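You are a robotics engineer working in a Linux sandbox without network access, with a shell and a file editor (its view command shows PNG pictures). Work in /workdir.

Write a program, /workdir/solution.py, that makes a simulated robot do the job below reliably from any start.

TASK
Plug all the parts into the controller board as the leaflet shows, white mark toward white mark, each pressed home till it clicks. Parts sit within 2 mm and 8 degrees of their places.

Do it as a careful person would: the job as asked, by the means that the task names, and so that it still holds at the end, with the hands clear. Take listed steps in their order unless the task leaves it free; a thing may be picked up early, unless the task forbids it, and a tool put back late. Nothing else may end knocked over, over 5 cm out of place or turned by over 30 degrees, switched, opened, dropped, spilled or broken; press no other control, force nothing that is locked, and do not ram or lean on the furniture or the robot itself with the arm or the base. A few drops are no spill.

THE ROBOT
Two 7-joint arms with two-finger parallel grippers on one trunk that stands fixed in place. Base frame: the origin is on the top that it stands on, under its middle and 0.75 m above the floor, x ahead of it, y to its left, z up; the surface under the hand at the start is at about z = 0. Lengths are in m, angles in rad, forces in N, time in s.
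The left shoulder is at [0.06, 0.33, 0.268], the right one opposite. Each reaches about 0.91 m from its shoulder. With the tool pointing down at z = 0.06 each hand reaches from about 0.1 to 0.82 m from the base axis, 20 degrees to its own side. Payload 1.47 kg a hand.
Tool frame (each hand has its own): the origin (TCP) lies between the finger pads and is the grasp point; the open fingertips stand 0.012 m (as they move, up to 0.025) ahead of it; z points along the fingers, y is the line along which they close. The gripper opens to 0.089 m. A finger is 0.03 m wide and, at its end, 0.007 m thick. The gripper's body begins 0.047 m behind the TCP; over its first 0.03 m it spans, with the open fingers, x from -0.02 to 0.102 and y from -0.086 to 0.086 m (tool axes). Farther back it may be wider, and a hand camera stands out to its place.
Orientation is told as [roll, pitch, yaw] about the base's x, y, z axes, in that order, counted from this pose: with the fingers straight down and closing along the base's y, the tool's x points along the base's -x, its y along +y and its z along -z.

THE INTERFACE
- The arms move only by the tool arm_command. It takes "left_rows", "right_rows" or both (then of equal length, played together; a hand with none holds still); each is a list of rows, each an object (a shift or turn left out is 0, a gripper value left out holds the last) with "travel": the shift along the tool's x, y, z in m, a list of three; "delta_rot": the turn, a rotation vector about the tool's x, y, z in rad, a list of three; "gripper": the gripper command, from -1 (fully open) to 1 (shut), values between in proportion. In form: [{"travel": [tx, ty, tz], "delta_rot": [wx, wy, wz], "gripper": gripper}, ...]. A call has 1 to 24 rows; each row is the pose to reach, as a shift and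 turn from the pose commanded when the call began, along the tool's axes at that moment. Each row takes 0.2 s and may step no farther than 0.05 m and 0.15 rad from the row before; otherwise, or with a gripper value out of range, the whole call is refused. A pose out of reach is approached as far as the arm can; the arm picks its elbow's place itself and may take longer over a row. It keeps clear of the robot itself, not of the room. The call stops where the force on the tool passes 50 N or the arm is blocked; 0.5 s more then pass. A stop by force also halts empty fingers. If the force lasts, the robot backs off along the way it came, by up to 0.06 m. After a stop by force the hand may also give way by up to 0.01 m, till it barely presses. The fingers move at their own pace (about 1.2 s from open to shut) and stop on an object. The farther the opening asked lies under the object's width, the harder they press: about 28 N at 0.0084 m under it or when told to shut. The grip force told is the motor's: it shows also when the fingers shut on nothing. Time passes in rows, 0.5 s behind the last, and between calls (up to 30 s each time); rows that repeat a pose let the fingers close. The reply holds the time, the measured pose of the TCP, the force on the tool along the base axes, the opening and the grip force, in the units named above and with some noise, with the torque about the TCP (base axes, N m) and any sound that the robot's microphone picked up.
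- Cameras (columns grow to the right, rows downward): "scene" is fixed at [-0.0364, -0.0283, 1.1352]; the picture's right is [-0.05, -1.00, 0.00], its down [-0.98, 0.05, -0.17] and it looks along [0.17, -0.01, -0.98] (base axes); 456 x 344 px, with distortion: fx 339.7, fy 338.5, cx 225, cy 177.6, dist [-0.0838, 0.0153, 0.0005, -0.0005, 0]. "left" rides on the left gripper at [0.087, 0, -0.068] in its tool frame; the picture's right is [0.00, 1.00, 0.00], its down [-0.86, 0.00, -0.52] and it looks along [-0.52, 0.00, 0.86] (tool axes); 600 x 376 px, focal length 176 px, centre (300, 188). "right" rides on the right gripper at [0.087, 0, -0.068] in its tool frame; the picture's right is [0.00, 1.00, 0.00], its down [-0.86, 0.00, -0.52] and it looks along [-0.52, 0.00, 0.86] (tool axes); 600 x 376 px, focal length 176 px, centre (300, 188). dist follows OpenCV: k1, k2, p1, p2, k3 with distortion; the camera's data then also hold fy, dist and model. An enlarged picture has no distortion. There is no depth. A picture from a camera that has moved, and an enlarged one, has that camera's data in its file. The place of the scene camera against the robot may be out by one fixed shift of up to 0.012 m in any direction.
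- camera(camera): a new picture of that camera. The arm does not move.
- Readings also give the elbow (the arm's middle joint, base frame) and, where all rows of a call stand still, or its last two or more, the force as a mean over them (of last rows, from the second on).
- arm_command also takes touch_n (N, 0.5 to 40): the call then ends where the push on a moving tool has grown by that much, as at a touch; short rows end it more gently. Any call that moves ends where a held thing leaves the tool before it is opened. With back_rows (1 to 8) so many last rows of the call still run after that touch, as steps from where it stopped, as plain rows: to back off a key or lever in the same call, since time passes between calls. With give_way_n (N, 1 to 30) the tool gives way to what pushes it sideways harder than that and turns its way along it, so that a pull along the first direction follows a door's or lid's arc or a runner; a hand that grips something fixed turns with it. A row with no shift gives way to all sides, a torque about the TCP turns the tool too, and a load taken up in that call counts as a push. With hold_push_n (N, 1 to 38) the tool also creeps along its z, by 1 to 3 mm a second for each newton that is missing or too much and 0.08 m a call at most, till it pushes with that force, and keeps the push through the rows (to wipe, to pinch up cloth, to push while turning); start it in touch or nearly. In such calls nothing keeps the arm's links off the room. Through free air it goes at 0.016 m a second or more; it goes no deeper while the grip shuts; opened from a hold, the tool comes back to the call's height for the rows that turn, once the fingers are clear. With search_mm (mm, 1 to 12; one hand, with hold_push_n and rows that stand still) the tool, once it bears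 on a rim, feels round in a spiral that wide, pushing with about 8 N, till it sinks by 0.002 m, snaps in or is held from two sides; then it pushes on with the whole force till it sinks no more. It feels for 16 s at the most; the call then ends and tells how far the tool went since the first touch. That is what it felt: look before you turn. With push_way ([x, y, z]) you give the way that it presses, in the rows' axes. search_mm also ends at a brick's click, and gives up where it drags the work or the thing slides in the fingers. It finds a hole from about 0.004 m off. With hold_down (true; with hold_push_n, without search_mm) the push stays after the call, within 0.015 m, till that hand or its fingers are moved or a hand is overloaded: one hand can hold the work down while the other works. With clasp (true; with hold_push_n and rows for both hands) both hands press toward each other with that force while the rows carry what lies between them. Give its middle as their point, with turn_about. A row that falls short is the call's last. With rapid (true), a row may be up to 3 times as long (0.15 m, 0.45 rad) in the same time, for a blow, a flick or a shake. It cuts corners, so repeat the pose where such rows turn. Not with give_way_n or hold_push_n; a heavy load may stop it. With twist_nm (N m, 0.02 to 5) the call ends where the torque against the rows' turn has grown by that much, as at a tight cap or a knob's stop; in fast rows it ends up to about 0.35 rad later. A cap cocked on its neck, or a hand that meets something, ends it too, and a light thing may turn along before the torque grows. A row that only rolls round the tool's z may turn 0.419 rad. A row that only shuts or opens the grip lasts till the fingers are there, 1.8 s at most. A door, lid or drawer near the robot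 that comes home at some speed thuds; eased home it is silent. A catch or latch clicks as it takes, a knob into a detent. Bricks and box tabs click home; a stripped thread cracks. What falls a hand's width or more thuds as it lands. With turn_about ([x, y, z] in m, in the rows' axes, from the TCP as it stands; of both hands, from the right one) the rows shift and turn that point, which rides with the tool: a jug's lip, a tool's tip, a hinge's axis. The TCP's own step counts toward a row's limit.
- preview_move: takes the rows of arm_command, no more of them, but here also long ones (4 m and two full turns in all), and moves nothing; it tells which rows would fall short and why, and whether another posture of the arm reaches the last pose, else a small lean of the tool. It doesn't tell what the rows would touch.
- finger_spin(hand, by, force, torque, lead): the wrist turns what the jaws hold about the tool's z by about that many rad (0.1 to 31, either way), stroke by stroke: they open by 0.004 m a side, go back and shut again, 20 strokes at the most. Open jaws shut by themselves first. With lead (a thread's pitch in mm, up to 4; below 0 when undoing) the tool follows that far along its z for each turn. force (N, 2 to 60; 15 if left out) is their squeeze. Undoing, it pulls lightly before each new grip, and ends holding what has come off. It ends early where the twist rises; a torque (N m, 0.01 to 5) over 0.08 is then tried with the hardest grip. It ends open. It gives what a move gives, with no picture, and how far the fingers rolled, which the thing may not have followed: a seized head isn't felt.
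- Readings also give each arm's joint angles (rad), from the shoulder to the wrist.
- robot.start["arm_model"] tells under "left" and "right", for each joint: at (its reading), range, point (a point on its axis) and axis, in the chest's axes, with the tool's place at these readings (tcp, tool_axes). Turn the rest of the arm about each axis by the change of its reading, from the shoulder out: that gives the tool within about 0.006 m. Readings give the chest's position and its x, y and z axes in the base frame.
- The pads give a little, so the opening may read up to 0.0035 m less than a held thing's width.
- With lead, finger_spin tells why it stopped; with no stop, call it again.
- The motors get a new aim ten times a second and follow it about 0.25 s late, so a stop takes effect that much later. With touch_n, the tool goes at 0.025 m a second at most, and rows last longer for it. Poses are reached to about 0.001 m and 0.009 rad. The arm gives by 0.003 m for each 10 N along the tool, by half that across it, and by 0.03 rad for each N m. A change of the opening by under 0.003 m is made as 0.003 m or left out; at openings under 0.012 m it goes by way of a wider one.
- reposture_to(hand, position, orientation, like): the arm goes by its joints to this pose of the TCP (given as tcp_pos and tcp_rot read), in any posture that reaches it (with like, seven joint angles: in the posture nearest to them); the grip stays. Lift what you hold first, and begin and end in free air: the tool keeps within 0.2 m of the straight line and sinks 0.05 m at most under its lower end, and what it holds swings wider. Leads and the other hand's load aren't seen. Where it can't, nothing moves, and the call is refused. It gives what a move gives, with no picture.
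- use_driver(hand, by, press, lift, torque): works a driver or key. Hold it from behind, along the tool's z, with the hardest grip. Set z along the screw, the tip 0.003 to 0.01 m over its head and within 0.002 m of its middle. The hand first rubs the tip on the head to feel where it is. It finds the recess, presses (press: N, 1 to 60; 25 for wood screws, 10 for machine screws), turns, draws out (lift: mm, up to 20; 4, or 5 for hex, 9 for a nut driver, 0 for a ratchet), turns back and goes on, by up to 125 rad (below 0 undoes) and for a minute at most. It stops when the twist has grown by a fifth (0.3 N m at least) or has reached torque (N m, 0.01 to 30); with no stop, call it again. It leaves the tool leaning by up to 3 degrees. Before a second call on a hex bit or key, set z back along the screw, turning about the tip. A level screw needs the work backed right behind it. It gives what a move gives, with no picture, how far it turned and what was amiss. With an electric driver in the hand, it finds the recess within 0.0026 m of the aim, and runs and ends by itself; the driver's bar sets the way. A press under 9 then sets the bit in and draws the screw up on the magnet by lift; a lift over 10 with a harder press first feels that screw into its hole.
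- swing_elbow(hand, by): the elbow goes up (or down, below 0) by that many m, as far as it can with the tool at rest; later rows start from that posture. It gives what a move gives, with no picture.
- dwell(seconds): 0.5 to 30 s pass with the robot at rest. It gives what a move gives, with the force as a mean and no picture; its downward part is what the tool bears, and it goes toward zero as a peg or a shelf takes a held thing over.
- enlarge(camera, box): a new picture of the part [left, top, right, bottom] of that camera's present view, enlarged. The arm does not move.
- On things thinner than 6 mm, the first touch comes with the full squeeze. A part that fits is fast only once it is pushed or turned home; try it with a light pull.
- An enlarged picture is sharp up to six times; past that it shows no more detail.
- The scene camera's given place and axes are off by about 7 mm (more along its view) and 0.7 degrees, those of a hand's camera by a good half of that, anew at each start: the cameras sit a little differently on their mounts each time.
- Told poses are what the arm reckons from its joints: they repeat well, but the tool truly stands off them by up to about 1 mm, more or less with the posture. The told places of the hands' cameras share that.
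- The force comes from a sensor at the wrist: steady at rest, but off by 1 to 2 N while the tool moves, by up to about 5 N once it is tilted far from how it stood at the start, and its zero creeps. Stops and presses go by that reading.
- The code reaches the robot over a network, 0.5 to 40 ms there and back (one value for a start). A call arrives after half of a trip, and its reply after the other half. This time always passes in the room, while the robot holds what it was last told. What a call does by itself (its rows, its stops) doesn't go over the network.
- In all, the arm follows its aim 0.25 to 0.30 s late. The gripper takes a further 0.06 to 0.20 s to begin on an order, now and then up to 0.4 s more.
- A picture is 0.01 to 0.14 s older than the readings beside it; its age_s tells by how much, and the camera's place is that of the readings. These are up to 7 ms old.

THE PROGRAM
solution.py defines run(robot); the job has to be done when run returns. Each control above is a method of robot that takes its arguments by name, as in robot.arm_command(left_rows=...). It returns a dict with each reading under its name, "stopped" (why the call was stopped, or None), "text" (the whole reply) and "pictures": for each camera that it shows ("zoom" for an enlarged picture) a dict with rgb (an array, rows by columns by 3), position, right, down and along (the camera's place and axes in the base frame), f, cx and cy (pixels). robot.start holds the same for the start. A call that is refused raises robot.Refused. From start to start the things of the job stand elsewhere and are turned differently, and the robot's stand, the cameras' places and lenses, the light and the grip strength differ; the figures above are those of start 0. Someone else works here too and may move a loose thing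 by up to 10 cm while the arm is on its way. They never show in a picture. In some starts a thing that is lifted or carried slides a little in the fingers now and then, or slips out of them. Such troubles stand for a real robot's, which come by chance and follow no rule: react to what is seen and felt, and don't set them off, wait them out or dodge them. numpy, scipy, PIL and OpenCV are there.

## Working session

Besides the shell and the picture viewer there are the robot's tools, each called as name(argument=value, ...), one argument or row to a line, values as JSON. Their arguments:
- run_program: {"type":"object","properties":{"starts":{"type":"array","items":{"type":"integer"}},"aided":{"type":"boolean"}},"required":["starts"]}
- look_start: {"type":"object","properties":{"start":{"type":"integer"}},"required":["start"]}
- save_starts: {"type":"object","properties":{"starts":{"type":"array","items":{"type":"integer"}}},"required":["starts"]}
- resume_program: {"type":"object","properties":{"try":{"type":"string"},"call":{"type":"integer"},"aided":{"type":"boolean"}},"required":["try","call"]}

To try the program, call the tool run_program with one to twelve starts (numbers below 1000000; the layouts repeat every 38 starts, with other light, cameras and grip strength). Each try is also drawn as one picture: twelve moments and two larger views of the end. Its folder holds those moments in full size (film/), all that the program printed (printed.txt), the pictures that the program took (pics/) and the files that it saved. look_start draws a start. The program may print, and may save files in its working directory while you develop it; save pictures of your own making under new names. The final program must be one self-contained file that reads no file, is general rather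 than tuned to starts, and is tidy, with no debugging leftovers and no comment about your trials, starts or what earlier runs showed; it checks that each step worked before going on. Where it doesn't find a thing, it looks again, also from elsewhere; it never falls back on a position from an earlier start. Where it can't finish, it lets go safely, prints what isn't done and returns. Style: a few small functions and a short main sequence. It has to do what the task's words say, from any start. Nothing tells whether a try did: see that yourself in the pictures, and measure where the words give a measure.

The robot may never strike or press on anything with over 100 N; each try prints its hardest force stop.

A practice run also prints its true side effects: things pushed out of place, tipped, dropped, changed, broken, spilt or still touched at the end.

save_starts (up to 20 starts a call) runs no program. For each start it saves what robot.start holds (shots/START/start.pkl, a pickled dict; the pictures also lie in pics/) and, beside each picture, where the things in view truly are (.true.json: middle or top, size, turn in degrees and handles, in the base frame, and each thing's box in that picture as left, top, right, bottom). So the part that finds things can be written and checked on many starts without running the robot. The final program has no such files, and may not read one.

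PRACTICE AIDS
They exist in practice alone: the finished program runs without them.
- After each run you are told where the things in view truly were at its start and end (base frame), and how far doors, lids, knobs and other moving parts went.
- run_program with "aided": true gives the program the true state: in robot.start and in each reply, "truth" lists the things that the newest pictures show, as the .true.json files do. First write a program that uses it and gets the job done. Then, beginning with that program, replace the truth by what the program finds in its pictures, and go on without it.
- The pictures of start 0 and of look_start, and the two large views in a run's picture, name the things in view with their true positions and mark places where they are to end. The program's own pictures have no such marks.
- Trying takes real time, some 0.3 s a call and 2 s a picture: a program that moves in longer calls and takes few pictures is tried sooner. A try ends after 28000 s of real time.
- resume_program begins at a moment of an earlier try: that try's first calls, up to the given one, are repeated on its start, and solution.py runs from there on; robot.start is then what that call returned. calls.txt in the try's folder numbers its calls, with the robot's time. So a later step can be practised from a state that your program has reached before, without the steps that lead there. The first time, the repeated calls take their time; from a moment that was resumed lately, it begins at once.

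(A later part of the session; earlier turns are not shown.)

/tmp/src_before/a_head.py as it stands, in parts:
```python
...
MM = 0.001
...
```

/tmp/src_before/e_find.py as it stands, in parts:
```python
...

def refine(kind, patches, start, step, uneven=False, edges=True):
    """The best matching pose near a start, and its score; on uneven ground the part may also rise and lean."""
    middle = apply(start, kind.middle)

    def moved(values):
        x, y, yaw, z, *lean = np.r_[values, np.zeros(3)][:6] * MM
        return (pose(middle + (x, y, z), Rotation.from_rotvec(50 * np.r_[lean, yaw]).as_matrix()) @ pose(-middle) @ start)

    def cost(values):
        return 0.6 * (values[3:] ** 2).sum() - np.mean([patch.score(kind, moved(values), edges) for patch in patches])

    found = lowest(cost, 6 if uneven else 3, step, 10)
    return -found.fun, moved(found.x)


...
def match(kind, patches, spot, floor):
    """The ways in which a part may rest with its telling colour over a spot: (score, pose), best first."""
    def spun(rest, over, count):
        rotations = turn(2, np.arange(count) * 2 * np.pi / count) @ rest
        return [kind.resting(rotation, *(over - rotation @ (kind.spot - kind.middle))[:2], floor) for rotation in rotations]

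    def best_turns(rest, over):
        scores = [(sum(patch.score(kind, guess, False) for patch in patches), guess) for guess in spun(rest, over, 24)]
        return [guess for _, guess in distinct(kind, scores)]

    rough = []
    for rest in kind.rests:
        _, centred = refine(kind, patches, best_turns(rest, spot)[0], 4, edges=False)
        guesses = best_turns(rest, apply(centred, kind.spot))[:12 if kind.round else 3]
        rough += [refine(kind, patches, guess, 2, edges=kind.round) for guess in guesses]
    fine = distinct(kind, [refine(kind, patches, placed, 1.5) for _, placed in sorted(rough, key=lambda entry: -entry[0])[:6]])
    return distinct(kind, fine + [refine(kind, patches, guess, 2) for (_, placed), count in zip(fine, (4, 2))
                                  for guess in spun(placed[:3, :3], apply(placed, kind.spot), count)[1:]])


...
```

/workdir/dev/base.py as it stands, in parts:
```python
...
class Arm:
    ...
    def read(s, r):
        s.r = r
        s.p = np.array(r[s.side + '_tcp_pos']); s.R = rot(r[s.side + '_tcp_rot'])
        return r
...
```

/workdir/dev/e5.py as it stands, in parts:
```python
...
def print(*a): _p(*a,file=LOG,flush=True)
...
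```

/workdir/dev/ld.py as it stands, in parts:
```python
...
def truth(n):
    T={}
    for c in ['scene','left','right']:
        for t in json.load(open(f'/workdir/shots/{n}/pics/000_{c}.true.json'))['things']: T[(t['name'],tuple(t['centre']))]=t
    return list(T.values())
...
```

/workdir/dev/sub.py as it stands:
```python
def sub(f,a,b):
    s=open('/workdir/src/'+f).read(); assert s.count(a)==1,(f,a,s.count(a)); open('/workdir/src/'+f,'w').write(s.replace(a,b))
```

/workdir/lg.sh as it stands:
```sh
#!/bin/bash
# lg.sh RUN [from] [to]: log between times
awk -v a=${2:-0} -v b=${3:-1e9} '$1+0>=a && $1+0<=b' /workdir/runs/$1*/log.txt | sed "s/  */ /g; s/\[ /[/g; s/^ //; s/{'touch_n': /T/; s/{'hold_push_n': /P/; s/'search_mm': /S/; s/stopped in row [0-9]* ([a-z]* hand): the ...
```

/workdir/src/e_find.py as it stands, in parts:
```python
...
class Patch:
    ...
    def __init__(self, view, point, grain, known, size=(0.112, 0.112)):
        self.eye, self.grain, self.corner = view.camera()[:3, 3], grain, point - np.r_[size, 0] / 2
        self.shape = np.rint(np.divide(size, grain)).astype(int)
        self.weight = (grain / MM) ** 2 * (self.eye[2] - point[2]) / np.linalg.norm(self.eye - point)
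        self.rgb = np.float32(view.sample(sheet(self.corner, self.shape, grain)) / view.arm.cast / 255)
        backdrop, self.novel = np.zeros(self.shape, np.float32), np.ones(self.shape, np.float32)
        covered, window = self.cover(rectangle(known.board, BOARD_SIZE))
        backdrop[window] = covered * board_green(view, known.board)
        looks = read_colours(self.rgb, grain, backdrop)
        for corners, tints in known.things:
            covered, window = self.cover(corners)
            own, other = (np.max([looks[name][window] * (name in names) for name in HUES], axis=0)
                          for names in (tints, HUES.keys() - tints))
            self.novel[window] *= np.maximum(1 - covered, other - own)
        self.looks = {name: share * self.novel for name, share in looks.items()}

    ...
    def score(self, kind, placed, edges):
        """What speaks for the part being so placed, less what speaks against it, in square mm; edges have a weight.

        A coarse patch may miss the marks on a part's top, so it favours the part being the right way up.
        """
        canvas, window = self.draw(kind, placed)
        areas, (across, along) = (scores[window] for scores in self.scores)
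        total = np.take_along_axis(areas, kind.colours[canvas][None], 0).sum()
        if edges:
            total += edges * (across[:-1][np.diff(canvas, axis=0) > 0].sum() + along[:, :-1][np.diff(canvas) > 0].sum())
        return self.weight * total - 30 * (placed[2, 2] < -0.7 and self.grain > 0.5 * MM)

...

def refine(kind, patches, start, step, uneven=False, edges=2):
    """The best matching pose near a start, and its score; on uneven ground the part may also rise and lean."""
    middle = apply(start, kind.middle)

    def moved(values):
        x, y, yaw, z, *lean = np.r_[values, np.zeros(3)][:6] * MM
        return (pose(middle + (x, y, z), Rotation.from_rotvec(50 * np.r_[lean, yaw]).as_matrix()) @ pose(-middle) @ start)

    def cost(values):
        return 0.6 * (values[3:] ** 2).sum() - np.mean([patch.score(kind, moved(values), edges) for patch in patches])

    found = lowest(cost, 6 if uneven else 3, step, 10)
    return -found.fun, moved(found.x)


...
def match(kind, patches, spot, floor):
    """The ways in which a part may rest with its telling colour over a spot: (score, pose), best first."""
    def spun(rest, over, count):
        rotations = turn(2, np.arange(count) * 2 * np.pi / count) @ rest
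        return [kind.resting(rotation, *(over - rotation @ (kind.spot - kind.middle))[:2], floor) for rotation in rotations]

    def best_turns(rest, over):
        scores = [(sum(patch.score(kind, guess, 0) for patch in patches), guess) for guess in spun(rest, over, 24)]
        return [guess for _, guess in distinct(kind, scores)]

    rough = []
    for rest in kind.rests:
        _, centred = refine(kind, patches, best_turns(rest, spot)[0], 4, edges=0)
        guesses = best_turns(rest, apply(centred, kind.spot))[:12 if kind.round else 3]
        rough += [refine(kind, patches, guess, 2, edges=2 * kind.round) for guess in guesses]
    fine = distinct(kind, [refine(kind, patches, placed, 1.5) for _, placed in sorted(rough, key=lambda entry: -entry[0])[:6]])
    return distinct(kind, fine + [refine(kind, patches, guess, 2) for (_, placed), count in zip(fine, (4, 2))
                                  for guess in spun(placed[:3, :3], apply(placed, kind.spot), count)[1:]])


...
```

```bash
cd /workdir && python - <<'E'
exec(open('dev/sub.py').read())
sub('e_find.py', "def refine(kind, patches, start, step, uneven=False, edges=2):", "def refine(kind, patches, start, step, uneven=False, edges=True):")
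sub('e_find.py', "        return 0.6 * (values[3:] ** 2).sum() - np.mean([patch.score(kind, moved(values), edges) for patch in patches])\n",
 "        scores = [patch.score(kind, moved(values), edges * (2 if patch.sharp else 1)) for patch in patches]\n        return 0.6 * (values[3:] ** 2).sum() - np.mean(scores)\n")
sub('e_find.py', "[0], 4, edges=0)", "[0], 4, edges=False)")
sub('e_find.py', "edges=2 * kind.round)", "edges=kind.round)")
sub('e_find.py', "(placed[2, 2] < -0.7 and self.grain > 0.5 * MM)", "(placed[2, 2] < -0.7 and not self.sharp)")
sub('e_find.py', "        self.shape = np.rint(np.divide(size, grain)).astype(int)\n", "        self.shape, self.sharp = np.rint(np.divide(size, grain)).astype(int), grain < 0.5 * MM\n")
sub('e_find.py', "A coarse patch may miss the marks on a part's top, so it favours the part being the right way up.", "A patch that isn't sharp may miss the marks on a part's top, so it favours the part being the right way up.")
E
export OMP_NUM_THREADS=1 OPENBLAS_NUM_THREADS=1; timeout 200 python dev/t_far.py /workdir/src search 1; timeout 330 python dev/t_close.py c4
```

```text
32 time 2.8 Counter({'ok': 31, 'rest': 1})
   ('024_start55', '631') [('red fuse', 'rest')]
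022_start30 77 capacitor true 90 -137.0 x | *85 45 x m172?
024_start43 48 capacitor true 90 -177.0 x | *90 4 x m0? | 90 -175 x m50 | 90 -177 x m35
025_start50 59 buzzer true 90 None z | *0 96 z m18?
025_start50 60 buzzer true 90 -165.0 x | *90 15 x m22? | 90 -166 x m2? | 90 -165 x m22
025_start63 38 motor driver true 94 -7.0 y | *5 -96 z m89? | 91 -11 y m160 | 93 -11 y m177
026_start18 30 capacitor true 90 -91.0 x | *90 90 x m0? | 90 -91 x m37? | 90 -91 x m70
026_start8 64 capacitor true 90 36.0 x | *90 -145 x m0? | 90 35 x m49 | 90 35 x m32
026_start9 35 capacitor true 90 38.0 x | *90 -143 x m0? | *90 -142 x m1? | 90 37 x m39
026_start9 80 knob true 90 147.0 x | 90 142 x m31? | 90 141 x m7? | *90 -33 x m11
026_start9 84 knob true 90 118.0 x | *90 -63 x m61 | *90 -62 x m31? | *90 -67 x m35
210 groups 10 bad; err [1.32 2.24 3.62] yaw [0.35 1.25 3.94 4.44] doubt 0.3 time 0.8
```

```bash
cd /workdir && export OMP_NUM_THREADS=1 OPENBLAS_NUM_THREADS=1; ls shots | wc -l; ls runs/024_start39 | grep -E "survey|bench"; time timeout 500 python dev/t_far.py /workdir/src survey 6; free -m
```

```text
40
bench51.pkl
survey51.pkl
4 time 48.4 Counter({'ok': 64, 'unlisted': 3, 'FALSE': 1})
   024_start39 [('capacitor', 'FALSE')]
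               total        used        free      shared  buff/cache   available
Mem:            3984         429        3029          13         807        3554
Swap:              0           0           0
real	1m42.511s
user	3m14.427s
sys	0m0.682s
```

```bash
cd /workdir; grep -A18 "SEEK survey" runs/024_start39/log.txt | grep -E "SEEK|capac" | cut -c1-130; grep -E "INSPECT.*capacitor" runs/024_start39/log.txt | cut -c1-190 | head -8; timeout 60 python - <<'E'
exec(open('dev/ld.py').read())
T=truth(1); print(len(T)); print([(t['name'],t['centre'],t['tilt']) for t in T if 'capac' in t['name']])
E
```

```text
  51.9 SEEK survey 43s 17 board [330.6  20.4  17. ] missing []
  51.9      capacitor [ 396.4 -176.8   15.9] tilt 90 dir 108 up x m 52 
  51.9      capacitor [ 144.4 -451.1   10.9] tilt 90 dir -38 up x m 2 
 964.7 INSPECT v31 0.3s True capacitor [ 396.5 -175.6   15.9] tilt 90 dir 107 up x m 63 q [1.2] TRUE smoothing ca err [-0.5  2.4 -0.1] yaw -163.0 tilt 90
1004.5 INSPECT v32 0.3s True capacitor [ 257.5 -220.1   22.9] tilt 0 dir 68 up z m 181 q [1.5] TRUE smoothing ca err [-1.5 -0.1 -0.1] yaw -21.0 tilt 0
1070.3 INSPECT v34 0.3s True capacitor [ 142.4 -451.3   10.9] tilt 90 dir -38 up x m 15 q [1.4] TRUE smoothing ca err [ 0.4 -1.3 -0.1] yaw -128.0 tilt 90
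1107.9 INSPECT v35 0.3s True capacitor [ 257.3 -240.5   22.9] tilt 180 dir 90 up z m 96 q [1.3] TRUE smoothing ca err [-2.7 -0.5 -0.1] yaw -5.0 tilt 180
1183.5 INSPECT v36 0.3s True capacitor [388.6 241.   22.9] tilt 180 dir 113 up z m 278 q [0.9] TRUE smoothing ca err [-0.4 -1.  -0.1] yaw 115.0 tilt 180
1227.4 INSPECT v37 0.4s True capacitor [370.8 291.1  15.9] tilt 90 dir -126 up x m 99 q [1.3] TRUE smoothing ca err [-0.2  1.1 -0.1] yaw -36.0 tilt 90
1267.4 INSPECT v38 0.4s True capacitor [ 259.9 -220.9   22.9] tilt 0 dir -99 up z m 134 q [1.4] TRUE smoothing ca err [-2.1 -0.9 -0.1] yaw 170.0 tilt 0
16
[('smoothing capacitor', [0.397, -0.178, 0.016], 90)]
```

```bash
cd /workdir && ./mk.sh dev/hooks.py && timeout 60 python -c "
import solution" ; rm -f log.txt; sed -n '/def note/,/return reply/p;/def holds/,/return False/p' src/g_arm.py
```

```text
1672 solution.py
    def note(self, reply):
        rotation = Rotation.from_euler('xyz', reply[f'{self.side}_tcp_rot']).as_matrix() @ DOWN
        self.tool = pose(reply[f'{self.side}_tcp_pos'], rotation)
        self.joints, self.width = np.array(reply[f'{self.side}_joint angles']), reply[f'{self.side}_grip_width']
        for sound in re.findall(r'\b(?:snap|pop)\b', reply['text']):
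            if sound == 'pop' and not self.clicked:
                self.pops.append(self.tool[:3, 3])
            self.clicked = sound == 'snap'
        if len(self.load) and self.empty():
            self.load = []
            raise Trouble('a part has slipped out of the fingers')
        if len(self.load) and 'left the tool' in reply['text'] and not self.clicked:
            raise Trouble('a part has shifted in the fingers')
        return reply['stopped']
    def holds(self):
        """Ease off by steps; tell whether the held part has clicked, or else stays put when it is nudged forward and back."""
        self.push(11)
        self.push_home(3)
        start = self.tool
        return self.clicked or all(self.move(pose((shift, 0, 0)) @ start, MM, touch_n=4) and close(self.tool, start, 0.002, 0.1)
                                   for shift in (0.006, -0.006))

    def insert(self, tool, depth):
        """Try the held part on and round a socket of this depth till it sinks in, and push it; tell whether it is in."""
        for _ in range(2):
            self.move(raised(tool, depth + 0.004), touch_n=5)
            self.rest()
        if self.height_over(tool) > depth + 0.008:
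            raise Lost('something is in the way')
        for aim in (pose((x * 1.6 * MM, y * 1.6 * MM, 0)) @ tool for x, y in TRIALS):
            self.move(pose((*aim[:2, 3], self.tool[2, 3] - MM), tool[:3, :3]), touch_n=5)
            self.move(raised(aim, -0.003), 0.0015, touch_n=4)
            self.push_home(7, 14)
            if self.clicked or self.height_over(tool) < 0.62 * depth + 0.8 * MM or self.holds():
                self.push_home(27)
                if self.holds():
                    return True
            self.rise(tool[2, 3] + depth + 0.01)
        return False
```

run_program(
  starts=[9,18,27,29,32,33,34,35,36,57],
  aided=true,
)

```text
start 9: the program ran to its end; ended at 1803 s after 992 calls; force stops 0; side effects: none; picture: runs/027_start9/film.png
truly, at the start (base frame, m): plug-in relay middle [0.373, 0.323, 0.016], turned 12.0 degrees; plug-in relay middle [0.33, 0.335, 0.022], turned -90.0 degrees; plug-in relay middle [0.409, -0.218, 0.016], turned -116.0 degrees; smoothing capacitor middle [0.413, -0.07, 0.016], turned 127.0 degrees; smoothing capacitor middle [0.273, -0.222, 0.016], turned 174.0 degrees; two-way terminal plug middle [0.452, 0.445, 0.013], turned -104.0 degrees; three-way terminal plug middle [0.36, 0.523, 0.013], turned -5.0 degrees; four-way terminal plug middle [0.485, -0.216, 0.008], turned 88.0 degrees; yellow plug-in fuse middle [0.296, -0.1, 0.01], turned 108.0 degrees; red plug-in fuse middle [0.144, -0.2, 0.005], turned 146.0 degrees; motor driver module middle [0.341, 0.592, 0.008], turned 27.0 degrees; motor driver module middle [0.248, 0.476, 0.013], turned -114.0 degrees; processor module middle [0.115, -0.014, 0.008], turned 66.0 degrees; plug-in buzzer middle [0.294, -0.171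, 0.015], turned -124.0 degrees; orange pointer knob middle [0.411, 0.391, 0.014], turned 180.0 degrees; controller leaflet middle [0.612, -0.126, 0.133], turned -91.0 degrees
truly, at the end (base frame, m): plug-in relay middle [0.356, 0.18, 0.038], turned -89.0 degrees; plug-in relay middle [0.356, 0.23, 0.038], turned -90.0 degrees; plug-in relay middle [0.356, 0.13, 0.038], turned -90.0 degrees; smoothing capacitor middle [0.358, 0.065, 0.038], turned -84.0 degrees; smoothing capacitor middle [0.358, 0.01, 0.038], turned -91.0 degrees; two-way terminal plug middle [0.412, 0.23, 0.033], turned -90.0 degrees; three-way terminal plug middle [0.412, 0.18, 0.033], turned -90.0 degrees; four-way terminal plug middle [0.412, 0.125, 0.033], turned -89.0 degrees; yellow plug-in fuse middle [0.412, 0.062, 0.036], turned 90.0 degrees; red plug-in fuse middle [0.412, 0.008, 0.036], turned 91.0 degrees; motor driver module middle [0.303, 0.23, 0.032], turned -89.0 degrees; motor driver module middle [0.303, 0.18, 0.032], turned -90.0 degrees; processor module middle [0.303, 0.098, 0.029], turned -90.0 degrees; plug-in buzzer middle [0.303, 0.01, 0.03], turned 111.0 degrees; display module middle [0.252, 0.2, 0.03], turned -90.0 degrees; orange pointer knob middle [0.254, 0.095, 0.035], turned -90.0 degrees
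a part has slipped out of the fingers
the display was not gripped
the display is not where it seemed to be

start 18: the program ran to its end; ended at 2339 s after 1197 calls; force stops 0; side effects: none; picture: runs/027_start18/film.png
truly, at the start (base frame, m): plug-in relay middle [0.435, 0.353, 0.016], turned -134.0 degrees; plug-in relay middle [0.375, 0.326, 0.016], turned 34.0 degrees; plug-in relay middle [0.349, -0.243, 0.016], turned -92.0 degrees; smoothing capacitor middle [0.492, 0.071, 0.011], turned -1.0 degrees; smoothing capacitor middle [0.282, -0.332, 0.011], turned -21.0 degrees; two-way terminal plug middle [0.429, 0.444, 0.013], turned 35.0 degrees; three-way terminal plug middle [0.251, 0.577, 0.008], turned -122.0 degrees; four-way terminal plug middle [0.345, -0.203, 0.013], turned 147.0 degrees; yellow plug-in fuse middle [0.33, -0.095, 0.021], turned -90.0 degrees; red plug-in fuse middle [0.174, -0.278, 0.009], turned -30.0 degrees; motor driver module middle [0.31, 0.404, 0.013], turned -169.0 degrees; motor driver module middle [0.244, 0.46, 0.013], turned -92.0 degrees; processor module middle [0.102, -0.009, 0.008], turned 10.0 degrees; plug-in buzzer middle [0.366, -0.118, 0.015], turned -119.0 degrees; display module middle [0.253, 0.342, 0.014], turned -169.0 degrees; orange pointer knob middle [0.245, -0.17, 0.014], turned -90.0 degrees
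truly, at the end (base frame, m): plug-in relay middle [0.356, 0.13, 0.038], turned -90.0 degrees; plug-in relay middle [0.356, 0.23, 0.038], turned -90.0 degrees; plug-in relay middle [0.356, 0.18, 0.038], turned -90.0 degrees; smoothing capacitor middle [0.359, 0.01, 0.038], turned -89.0 degrees; smoothing capacitor middle [0.358, 0.065, 0.038], turned -89.0 degrees; two-way terminal plug middle [0.412, 0.23, 0.033], turned -90.0 degrees; three-way terminal plug middle [0.412, 0.18, 0.033], turned -90.0 degrees; four-way terminal plug middle [0.412, 0.125, 0.033], turned -90.0 degrees; yellow plug-in fuse middle [0.412, 0.062, 0.036], turned -90.0 degrees; red plug-in fuse middle [0.412, 0.008, 0.036], turned 91.0 degrees; motor driver module middle [0.303, 0.18, 0.032], turned -90.0 degrees; motor driver module middle [0.303, 0.23, 0.032], turned -90.0 degrees; processor module middle [0.303, 0.098, 0.029], turned -90.0 degrees; plug-in buzzer middle [0.304, 0.01, 0.03], turned 150.0 degrees; display module middle [0.252, 0.2, 0.03], turned -90.0 degrees; orange pointer knob middle [0.254, 0.025, 0.035], turned -90.0 degrees
the 4-way plug was not gripped
the 4-way plug is not where it seemed to be
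the red fuse was not gripped

start 27: the program ran to its end; ended at 2201 s after 1122 calls; force stops 0; side effects: none; picture: runs/027_start27/film.png
truly, at the start (base frame, m): plug-in relay middle [0.314, 0.423, 0.016], turned -8.0 degrees; plug-in relay middle [0.372, 0.451, 0.016], turned -78.0 degrees; plug-in relay middle [0.297, -0.015, 0.016], turned 25.0 degrees; smoothing capacitor middle [0.389, 0.01, 0.016], turned 177.0 degrees; smoothing capacitor middle [0.263, -0.271, 0.011], turned -75.0 degrees; two-way terminal plug middle [0.369, 0.627, 0.013], turned 86.0 degrees; three-way terminal plug middle [0.112, 0.554, 0.008], turned -134.0 degrees; four-way terminal plug middle [0.372, -0.102, 0.013], turned 93.0 degrees; yellow plug-in fuse middle [0.309, 0.026, 0.01], turned -97.0 degrees; motor driver module middle [0.331, 0.551, 0.013], turned -90.0 degrees; motor driver module middle [0.222, 0.544, 0.013], turned 52.0 degrees; plug-in buzzer middle [0.411, -0.03, 0.015], turned 84.0 degrees; display module middle [0.212, 0.432, 0.014], turned -98.0 degrees; orange pointer knob middle [0.442, 0.477, 0.014], turned -121.0 degrees; controller leaflet middle [0.62, 0.027, 0.133], turned -89.0 degrees; controller board middle [0.33, 0.22, 0.02], turned -90.0 degrees
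truly, at the end (base frame, m): plug-in relay middle [0.356, 0.23, 0.038], turned -90.0 degrees; plug-in relay middle [0.356, 0.33, 0.038], turned -91.0 degrees; plug-in relay middle [0.356, 0.28, 0.038], turned -90.0 degrees; smoothing capacitor middle [0.358, 0.165, 0.038], turned -90.0 degrees; smoothing capacitor middle [0.358, 0.11, 0.038], turned -90.0 degrees; two-way terminal plug middle [0.412, 0.33, 0.033], turned -91.0 degrees; three-way terminal plug middle [0.412, 0.28, 0.033], turned -90.0 degrees; four-way terminal plug middle [0.412, 0.225, 0.033], turned -90.0 degrees; yellow plug-in fuse middle [0.412, 0.162, 0.036], turned 90.0 degrees; red plug-in fuse middle [0.412, 0.108, 0.036], turned 90.0 degrees; motor driver module middle [0.303, 0.28, 0.032], turned -91.0 degrees; motor driver module middle [0.303, 0.33, 0.032], turned -90.0 degrees; processor module middle [0.303, 0.198, 0.029], turned -90.0 degrees; plug-in buzzer middle [0.303, 0.11, 0.03], turned 23.0 degrees; display module middle [0.252, 0.3, 0.03], turned -90.0 degrees; orange pointer knob middle [0.254, 0.125, 0.035], turned -91.0 degrees
the 2-way plug was not gripped
the 2-way plug is not where it seemed to be
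a part has slipped out of the fingers
a part has slipped out of the fingers

start 29: the program ran to its end; ended at 1777 s after 977 calls; force stops 1, the hardest at 57 N; side effects: none; picture: runs/027_start29/film.png
truly, at the start (base frame, m): plug-in relay middle [0.397, 0.446, 0.016], turned 53.0 degrees; plug-in relay middle [0.33, 0.435, 0.022], turned -90.0 degrees; plug-in relay middle [0.379, -0.172, 0.016], turned 74.0 degrees; smoothing capacitor middle [0.379, -0.002, 0.016], turned -167.0 degrees; smoothing capacitor middle [0.312, -0.273, 0.011], turned 18.0 degrees; two-way terminal plug middle [0.413, 0.658, 0.008], turned -99.0 degrees; three-way terminal plug middle [0.106, 0.486, 0.008], turned 127.0 degrees; four-way terminal plug middle [0.311, -0.017, 0.013], turned -76.0 degrees; yellow plug-in fuse middle [0.302, 0.044, 0.01], turned -12.0 degrees; red plug-in fuse middle [0.103, -0.12, 0.005], turned -152.0 degrees; motor driver module middle [0.356, 0.714, 0.008], turned 120.0 degrees; motor driver module middle [0.347, 0.57, 0.013], turned 44.0 degrees; processor module middle [0.172, -0.001, 0.008], turned 89.0 degrees; plug-in buzzer middle [0.387, -0.116, 0.015], turned -41.0 degrees; display module middle [0.255, 0.461, 0.014], turned -170.0 degrees; orange pointer knob middle [0.25, -0.053, 0.014], turned 175.0 degrees
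truly, at the end (base frame, m): plug-in relay middle [0.354, 0.23, 0.038], turned -91.0 degrees; plug-in relay middle [0.355, 0.33, 0.038], turned -90.0 degrees; plug-in relay middle [0.354, 0.28, 0.038], turned -91.0 degrees; smoothing capacitor middle [0.355, 0.165, 0.038], turned -88.0 degrees; smoothing capacitor middle [0.355, 0.11, 0.038], turned -90.0 degrees; two-way terminal plug middle [0.411, 0.33, 0.033], turned -90.0 degrees; three-way terminal plug middle [0.41, 0.28, 0.033], turned -90.0 degrees; four-way terminal plug middle [0.41, 0.225, 0.033], turned -90.0 degrees; yellow plug-in fuse middle [0.409, 0.162, 0.036], turned 89.0 degrees; red plug-in fuse middle [0.409, 0.108, 0.036], turned 89.0 degrees; motor driver module middle [0.301, 0.281, 0.032], turned -90.0 degrees; motor driver module middle [0.302, 0.331, 0.032], turned -91.0 degrees; processor module middle [0.3, 0.199, 0.029], turned -91.0 degrees; plug-in buzzer middle [0.3, 0.111, 0.03], turned -130.0 degrees; display module middle [0.251, 0.301, 0.03], turned -91.0 degrees; orange pointer knob middle [0.251, 0.196, 0.035], turned -93.0 degrees
the red fuse was not gripped
the red fuse is not where it seemed to be

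start 32: the program ran to its end; ended at 2026 s after 1051 calls; force stops 1, the hardest at 50 N; side effects: none; picture: runs/027_start32/film.png
truly, at the start (base frame, m): plug-in relay middle [0.498, 0.311, 0.011], turned -88.0 degrees; plug-in relay middle [0.316, 0.306, 0.016], turned 158.0 degrees; plug-in relay middle [0.418, -0.117, 0.016], turned 72.0 degrees; smoothing capacitor middle [0.44, -0.071, 0.016], turned -106.0 degrees; smoothing capacitor middle [0.33, -0.245, 0.023], turned -90.0 degrees; two-way terminal plug middle [0.29, 0.376, 0.013], turned 17.0 degrees; three-way terminal plug middle [0.288, 0.463, 0.013], turned 4.0 degrees; four-way terminal plug middle [0.438, -0.153, 0.013], turned -176.0 degrees; yellow plug-in fuse middle [0.288, -0.084, 0.01], turned 158.0 degrees; red plug-in fuse middle [0.183, -0.31, 0.009], turned -88.0 degrees; motor driver module middle [0.352, 0.391, 0.013], turned -132.0 degrees; motor driver module middle [0.308, 0.425, 0.013], turned -108.0 degrees; processor module middle [0.224, -0.128, 0.013], turned 14.0 degrees; plug-in buzzer middle [0.373, -0.231, 0.015], turned 164.0 degrees; display module middle [0.245, 0.335, 0.014], turned -90.0 degrees; orange pointer knob middle [0.089, -0.133, 0.009], turned -5.0 degrees
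truly, at the end (base frame, m): plug-in relay middle [0.361, 0.124, 0.038], turned -90.0 degrees; plug-in relay middle [0.361, 0.224, 0.038], turned -90.0 degrees; plug-in relay middle [0.361, 0.174, 0.038], turned -90.0 degrees; smoothing capacitor middle [0.363, 0.004, 0.038], turned -97.0 degrees; smoothing capacitor middle [0.363, 0.059, 0.038], turned -91.0 degrees; two-way terminal plug middle [0.417, 0.224, 0.033], turned -89.0 degrees; three-way terminal plug middle [0.417, 0.174, 0.033], turned -90.0 degrees; four-way terminal plug middle [0.417, 0.119, 0.033], turned -89.0 degrees; yellow plug-in fuse middle [0.417, 0.056, 0.036], turned 90.0 degrees; red plug-in fuse middle [0.417, 0.002, 0.036], turned -90.0 degrees; motor driver module middle [0.308, 0.173, 0.032], turned -90.0 degrees; motor driver module middle [0.308, 0.223, 0.032], turned -90.0 degrees; processor module middle [0.308, 0.091, 0.029], turned -90.0 degrees; plug-in buzzer middle [0.308, 0.003, 0.03], turned 37.0 degrees; display module middle [0.257, 0.193, 0.03], turned -90.0 degrees; orange pointer knob middle [0.259, 0.088, 0.035], turned -90.0 degrees
a part has slipped out of the fingers
the capacitor is not where it seemed to be
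a part has slipped out of the fingers

start 33: the program ran to its end; ended at 3333 s after 1664 calls; force stops 0; side effects: none; picture: runs/027_start33/film.png
truly, at the start (base frame, m): plug-in relay middle [0.365, 0.385, 0.022], turned -90.0 degrees; plug-in relay middle [0.309, 0.355, 0.016], turned 25.0 degrees; plug-in relay middle [0.401, -0.115, 0.016], turned 91.0 degrees; smoothing capacitor middle [0.226, -0.046, 0.016], turned -33.0 degrees; smoothing capacitor middle [0.238, -0.208, 0.016], turned 167.0 degrees; two-way terminal plug middle [0.355, 0.577, 0.013], turned 90.0 degrees; three-way terminal plug middle [0.298, 0.571, 0.013], turned -7.0 degrees; four-way terminal plug middle [0.435, -0.184, 0.008], turned -77.0 degrees; yellow plug-in fuse middle [0.432, 0.044, 0.009], turned 80.0 degrees; red plug-in fuse middle [0.045, -0.189, 0.005], turned -69.0 degrees; motor driver module middle [0.277, 0.602, 0.008], turned -87.0 degrees; motor driver module middle [0.227, 0.488, 0.013], turned 66.0 degrees; processor module middle [0.088, 0.055, 0.008], turned -123.0 degrees; plug-in buzzer middle [0.238, -0.11, 0.015], turned 15.0 degrees; display module middle [0.195, 0.385, 0.014], turned -90.0 degrees; orange pointer knob middle [0.1, -0.174, 0.009], turned 107.0 degrees
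truly, at the end (base frame, m): plug-in relay middle [0.301, 0.278, 0.038], turned -89.0 degrees; plug-in relay middle [0.303, 0.178, 0.038], turned -89.0 degrees; plug-in relay middle [0.302, 0.228, 0.038], turned -89.0 degrees; smoothing capacitor middle [0.308, 0.058, 0.038], turned -89.0 degrees; smoothing capacitor middle [0.307, 0.113, 0.038], turned -88.0 degrees; two-way terminal plug middle [0.357, 0.279, 0.033], turned -89.0 degrees; three-way terminal plug middle [0.358, 0.229, 0.033], turned -89.0 degrees; four-way terminal plug middle [0.359, 0.174, 0.033], turned -89.0 degrees; yellow plug-in fuse middle [0.361, 0.111, 0.036], turned 91.0 degrees; red plug-in fuse middle [0.362, 0.057, 0.036], turned 92.0 degrees; motor driver module middle [0.249, 0.227, 0.032], turned -89.0 degrees; motor driver module middle [0.248, 0.277, 0.032], turned -89.0 degrees; processor module middle [0.251, 0.145, 0.029], turned -89.0 degrees; plug-in buzzer middle [0.253, 0.057, 0.03], turned -17.0 degrees; display module middle [0.198, 0.245, 0.031], turned -89.0 degrees; orange pointer knob middle [0.202, 0.141, 0.035], turned -88.0 degrees
the 2-way plug was not gripped
the 2-way plug is not where it seemed to be

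start 34: the program ran to its end; ended at 1784 s after 937 calls; force stops 0; side effects: none; picture: runs/027_start34/film.png
truly, at the start (base frame, m): plug-in relay middle [0.401, 0.123, 0.016], turned 37.0 degrees; plug-in relay middle [0.301, 0.117, 0.016], turned -3.0 degrees; plug-in relay middle [0.494, -0.382, 0.011], turned -9.0 degrees; smoothing capacitor middle [0.428, -0.28, 0.016], turned 163.0 degrees; smoothing capacitor middle [0.328, -0.542, 0.011], turned 133.0 degrees; two-way terminal plug middle [0.369, 0.253, 0.013], turned 50.0 degrees; three-way terminal plug middle [0.248, 0.313, 0.013], turned 44.0 degrees; four-way terminal plug middle [0.419, -0.401, 0.013], turned -66.0 degrees; yellow plug-in fuse middle [0.359, -0.294, 0.01], turned 92.0 degrees; red plug-in fuse middle [0.212, -0.438, 0.01], turned -172.0 degrees; motor driver module middle [0.243, 0.243, 0.013], turned 84.0 degrees; processor module middle [0.121, -0.2, 0.008], turned 9.0 degrees; plug-in buzzer middle [0.296, -0.317, 0.015], turned -111.0 degrees; display module middle [0.245, 0.135, 0.014], turned -90.0 degrees; orange pointer knob middle [0.237, -0.388, 0.014], turned 170.0 degrees; orange pointer knob middle [0.41, 0.178, 0.014], turned -149.0 degrees
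truly, at the end (base frame, m): plug-in relay middle [0.356, -0.07, 0.038], turned -90.0 degrees; plug-in relay middle [0.356, -0.02, 0.038], turned -90.0 degrees; plug-in relay middle [0.356, 0.03, 0.038], turned -90.0 degrees; smoothing capacitor middle [0.358, -0.135, 0.038], turned -90.0 degrees; smoothing capacitor middle [0.358, -0.19, 0.038], turned -90.0 degrees; two-way terminal plug middle [0.412, 0.03, 0.033], turned -90.0 degrees; three-way terminal plug middle [0.412, -0.02, 0.033], turned -90.0 degrees; four-way terminal plug middle [0.412, -0.075, 0.033], turned -90.0 degrees; yellow plug-in fuse middle [0.412, -0.138, 0.036], turned 90.0 degrees; red plug-in fuse middle [0.412, -0.192, 0.036], turned 91.0 degrees; motor driver module middle [0.303, 0.03, 0.032], turned -90.0 degrees; motor driver module middle [0.303, -0.02, 0.032], turned -90.0 degrees; processor module middle [0.303, -0.102, 0.029], turned -90.0 degrees; plug-in buzzer middle [0.303, -0.19, 0.03], turned 88.0 degrees; display module middle [0.252, 0.0, 0.03], turned -90.0 degrees; orange pointer knob middle [0.254, -0.175, 0.035], turned -89.0 degrees
the red fuse was not gripped
the red fuse was not gripped
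the relay is not where it seemed to be

start 35: the program ran to its end; ended at 1817 s after 950 calls; force stops 0; side effects: none; picture: runs/027_start35/film.png
truly, at the start (base frame, m): plug-in relay middle [0.442, 0.437, 0.016], turned -20.0 degrees; plug-in relay middle [0.306, 0.422, 0.016], turned 139.0 degrees; plug-in relay middle [0.397, -0.055, 0.016], turned 178.0 degrees; smoothing capacitor middle [0.408, -0.008, 0.016], turned -140.0 degrees; smoothing capacitor middle [0.304, -0.162, 0.016], turned 53.0 degrees; two-way terminal plug middle [0.423, 0.621, 0.013], turned 165.0 degrees; three-way terminal plug middle [0.118, 0.504, 0.008], turned 54.0 degrees; four-way terminal plug middle [0.453, -0.038, 0.013], turned 90.0 degrees; yellow plug-in fuse middle [0.279, 0.025, 0.01], turned 119.0 degrees; motor driver module middle [0.316, 0.56, 0.013], turned 169.0 degrees; motor driver module middle [0.269, 0.615, 0.013], turned -46.0 degrees; processor module middle [0.255, -0.054, 0.013], turned -141.0 degrees; plug-in buzzer middle [0.356, -0.081, 0.015], turned -24.0 degrees; display module middle [0.223, 0.448, 0.014], turned -69.0 degrees; orange pointer knob middle [0.44, 0.58, 0.014], turned 28.0 degrees; controller leaflet middle [0.622, 0.026, 0.133], turned -90.0 degrees
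truly, at the end (base frame, m): plug-in relay middle [0.356, 0.28, 0.038], turned -91.0 degrees; plug-in relay middle [0.356, 0.33, 0.038], turned -90.0 degrees; plug-in relay middle [0.356, 0.23, 0.038], turned -90.0 degrees; smoothing capacitor middle [0.358, 0.11, 0.038], turned -87.0 degrees; smoothing capacitor middle [0.358, 0.165, 0.038], turned -90.0 degrees; two-way terminal plug middle [0.412, 0.33, 0.033], turned -90.0 degrees; three-way terminal plug middle [0.412, 0.28, 0.033], turned -90.0 degrees; four-way terminal plug middle [0.412, 0.225, 0.033], turned -90.0 degrees; yellow plug-in fuse middle [0.412, 0.162, 0.036], turned 91.0 degrees; red plug-in fuse middle [0.413, 0.108, 0.036], turned 90.0 degrees; motor driver module middle [0.303, 0.33, 0.032], turned -90.0 degrees; motor driver module middle [0.303, 0.28, 0.032], turned -90.0 degrees; processor module middle [0.303, 0.198, 0.029], turned -90.0 degrees; plug-in buzzer middle [0.303, 0.11, 0.03], turned -33.0 degrees; display module middle [0.252, 0.3, 0.03], turned -90.0 degrees; orange pointer knob middle [0.254, 0.195, 0.035], turned -90.0 degrees
a part has slipped out of the fingers
a part has slipped out of the fingers

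start 36: the program ran to its end; ended at 1744 s after 933 calls; force stops 0; side effects: none; picture: runs/027_start36/film.png
truly, at the start (base frame, m): plug-in relay middle [0.342, 0.229, 0.016], turned 71.0 degrees; plug-in relay middle [0.28, 0.235, 0.022], turned -90.0 degrees; plug-in relay middle [0.335, -0.251, 0.016], turned 75.0 degrees; smoothing capacitor middle [0.365, -0.195, 0.023], turned -90.0 degrees; smoothing capacitor middle [0.242, -0.278, 0.016], turned -180.0 degrees; two-way terminal plug middle [0.439, 0.369, 0.008], turned -76.0 degrees; three-way terminal plug middle [0.305, 0.459, 0.008], turned 157.0 degrees; four-way terminal plug middle [0.401, -0.254, 0.013], turned -88.0 degrees; yellow plug-in fuse middle [0.445, -0.198, 0.005], turned -89.0 degrees; red plug-in fuse middle [0.185, -0.253, 0.01], turned -176.0 degrees; motor driver module middle [0.208, 0.309, 0.013], turned -144.0 degrees; motor driver module middle [0.277, 0.31, 0.013], turned 53.0 degrees; processor module middle [0.173, -0.188, 0.013], turned -146.0 degrees; plug-in buzzer middle [0.237, -0.236, 0.015], turned -139.0 degrees; display module middle [0.089, 0.185, 0.009], turned -28.0 degrees; orange pointer knob middle [0.189, -0.294, 0.014], turned 131.0 degrees
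truly, at the end (base frame, m): plug-in relay middle [0.306, 0.03, 0.038], turned -90.0 degrees; plug-in relay middle [0.306, 0.13, 0.038], turned -90.0 degrees; plug-in relay middle [0.306, 0.08, 0.038], turned -90.0 degrees; smoothing capacitor middle [0.308, -0.035, 0.038], turned -92.0 degrees; smoothing capacitor middle [0.308, -0.09, 0.038], turned -87.0 degrees; two-way terminal plug middle [0.362, 0.13, 0.033], turned -90.0 degrees; three-way terminal plug middle [0.362, 0.08, 0.033], turned -90.0 degrees; four-way terminal plug middle [0.362, 0.025, 0.033], turned -90.0 degrees; yellow plug-in fuse middle [0.362, -0.038, 0.036], turned -89.0 degrees; red plug-in fuse middle [0.362, -0.092, 0.036], turned 89.0 degrees; motor driver module middle [0.253, 0.13, 0.032], turned -90.0 degrees; motor driver module middle [0.253, 0.08, 0.032], turned -90.0 degrees; processor module middle [0.253, -0.002, 0.029], turned -90.0 degrees; plug-in buzzer middle [0.253, -0.09, 0.03], turned 98.0 degrees; display module middle [0.202, 0.1, 0.03], turned -90.0 degrees; orange pointer knob middle [0.204, -0.005, 0.035], turned -90.0 degrees
a part has slipped out of the fingers
a part has slipped out of the fingers

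start 57: the simulator could not run this start; take another
```

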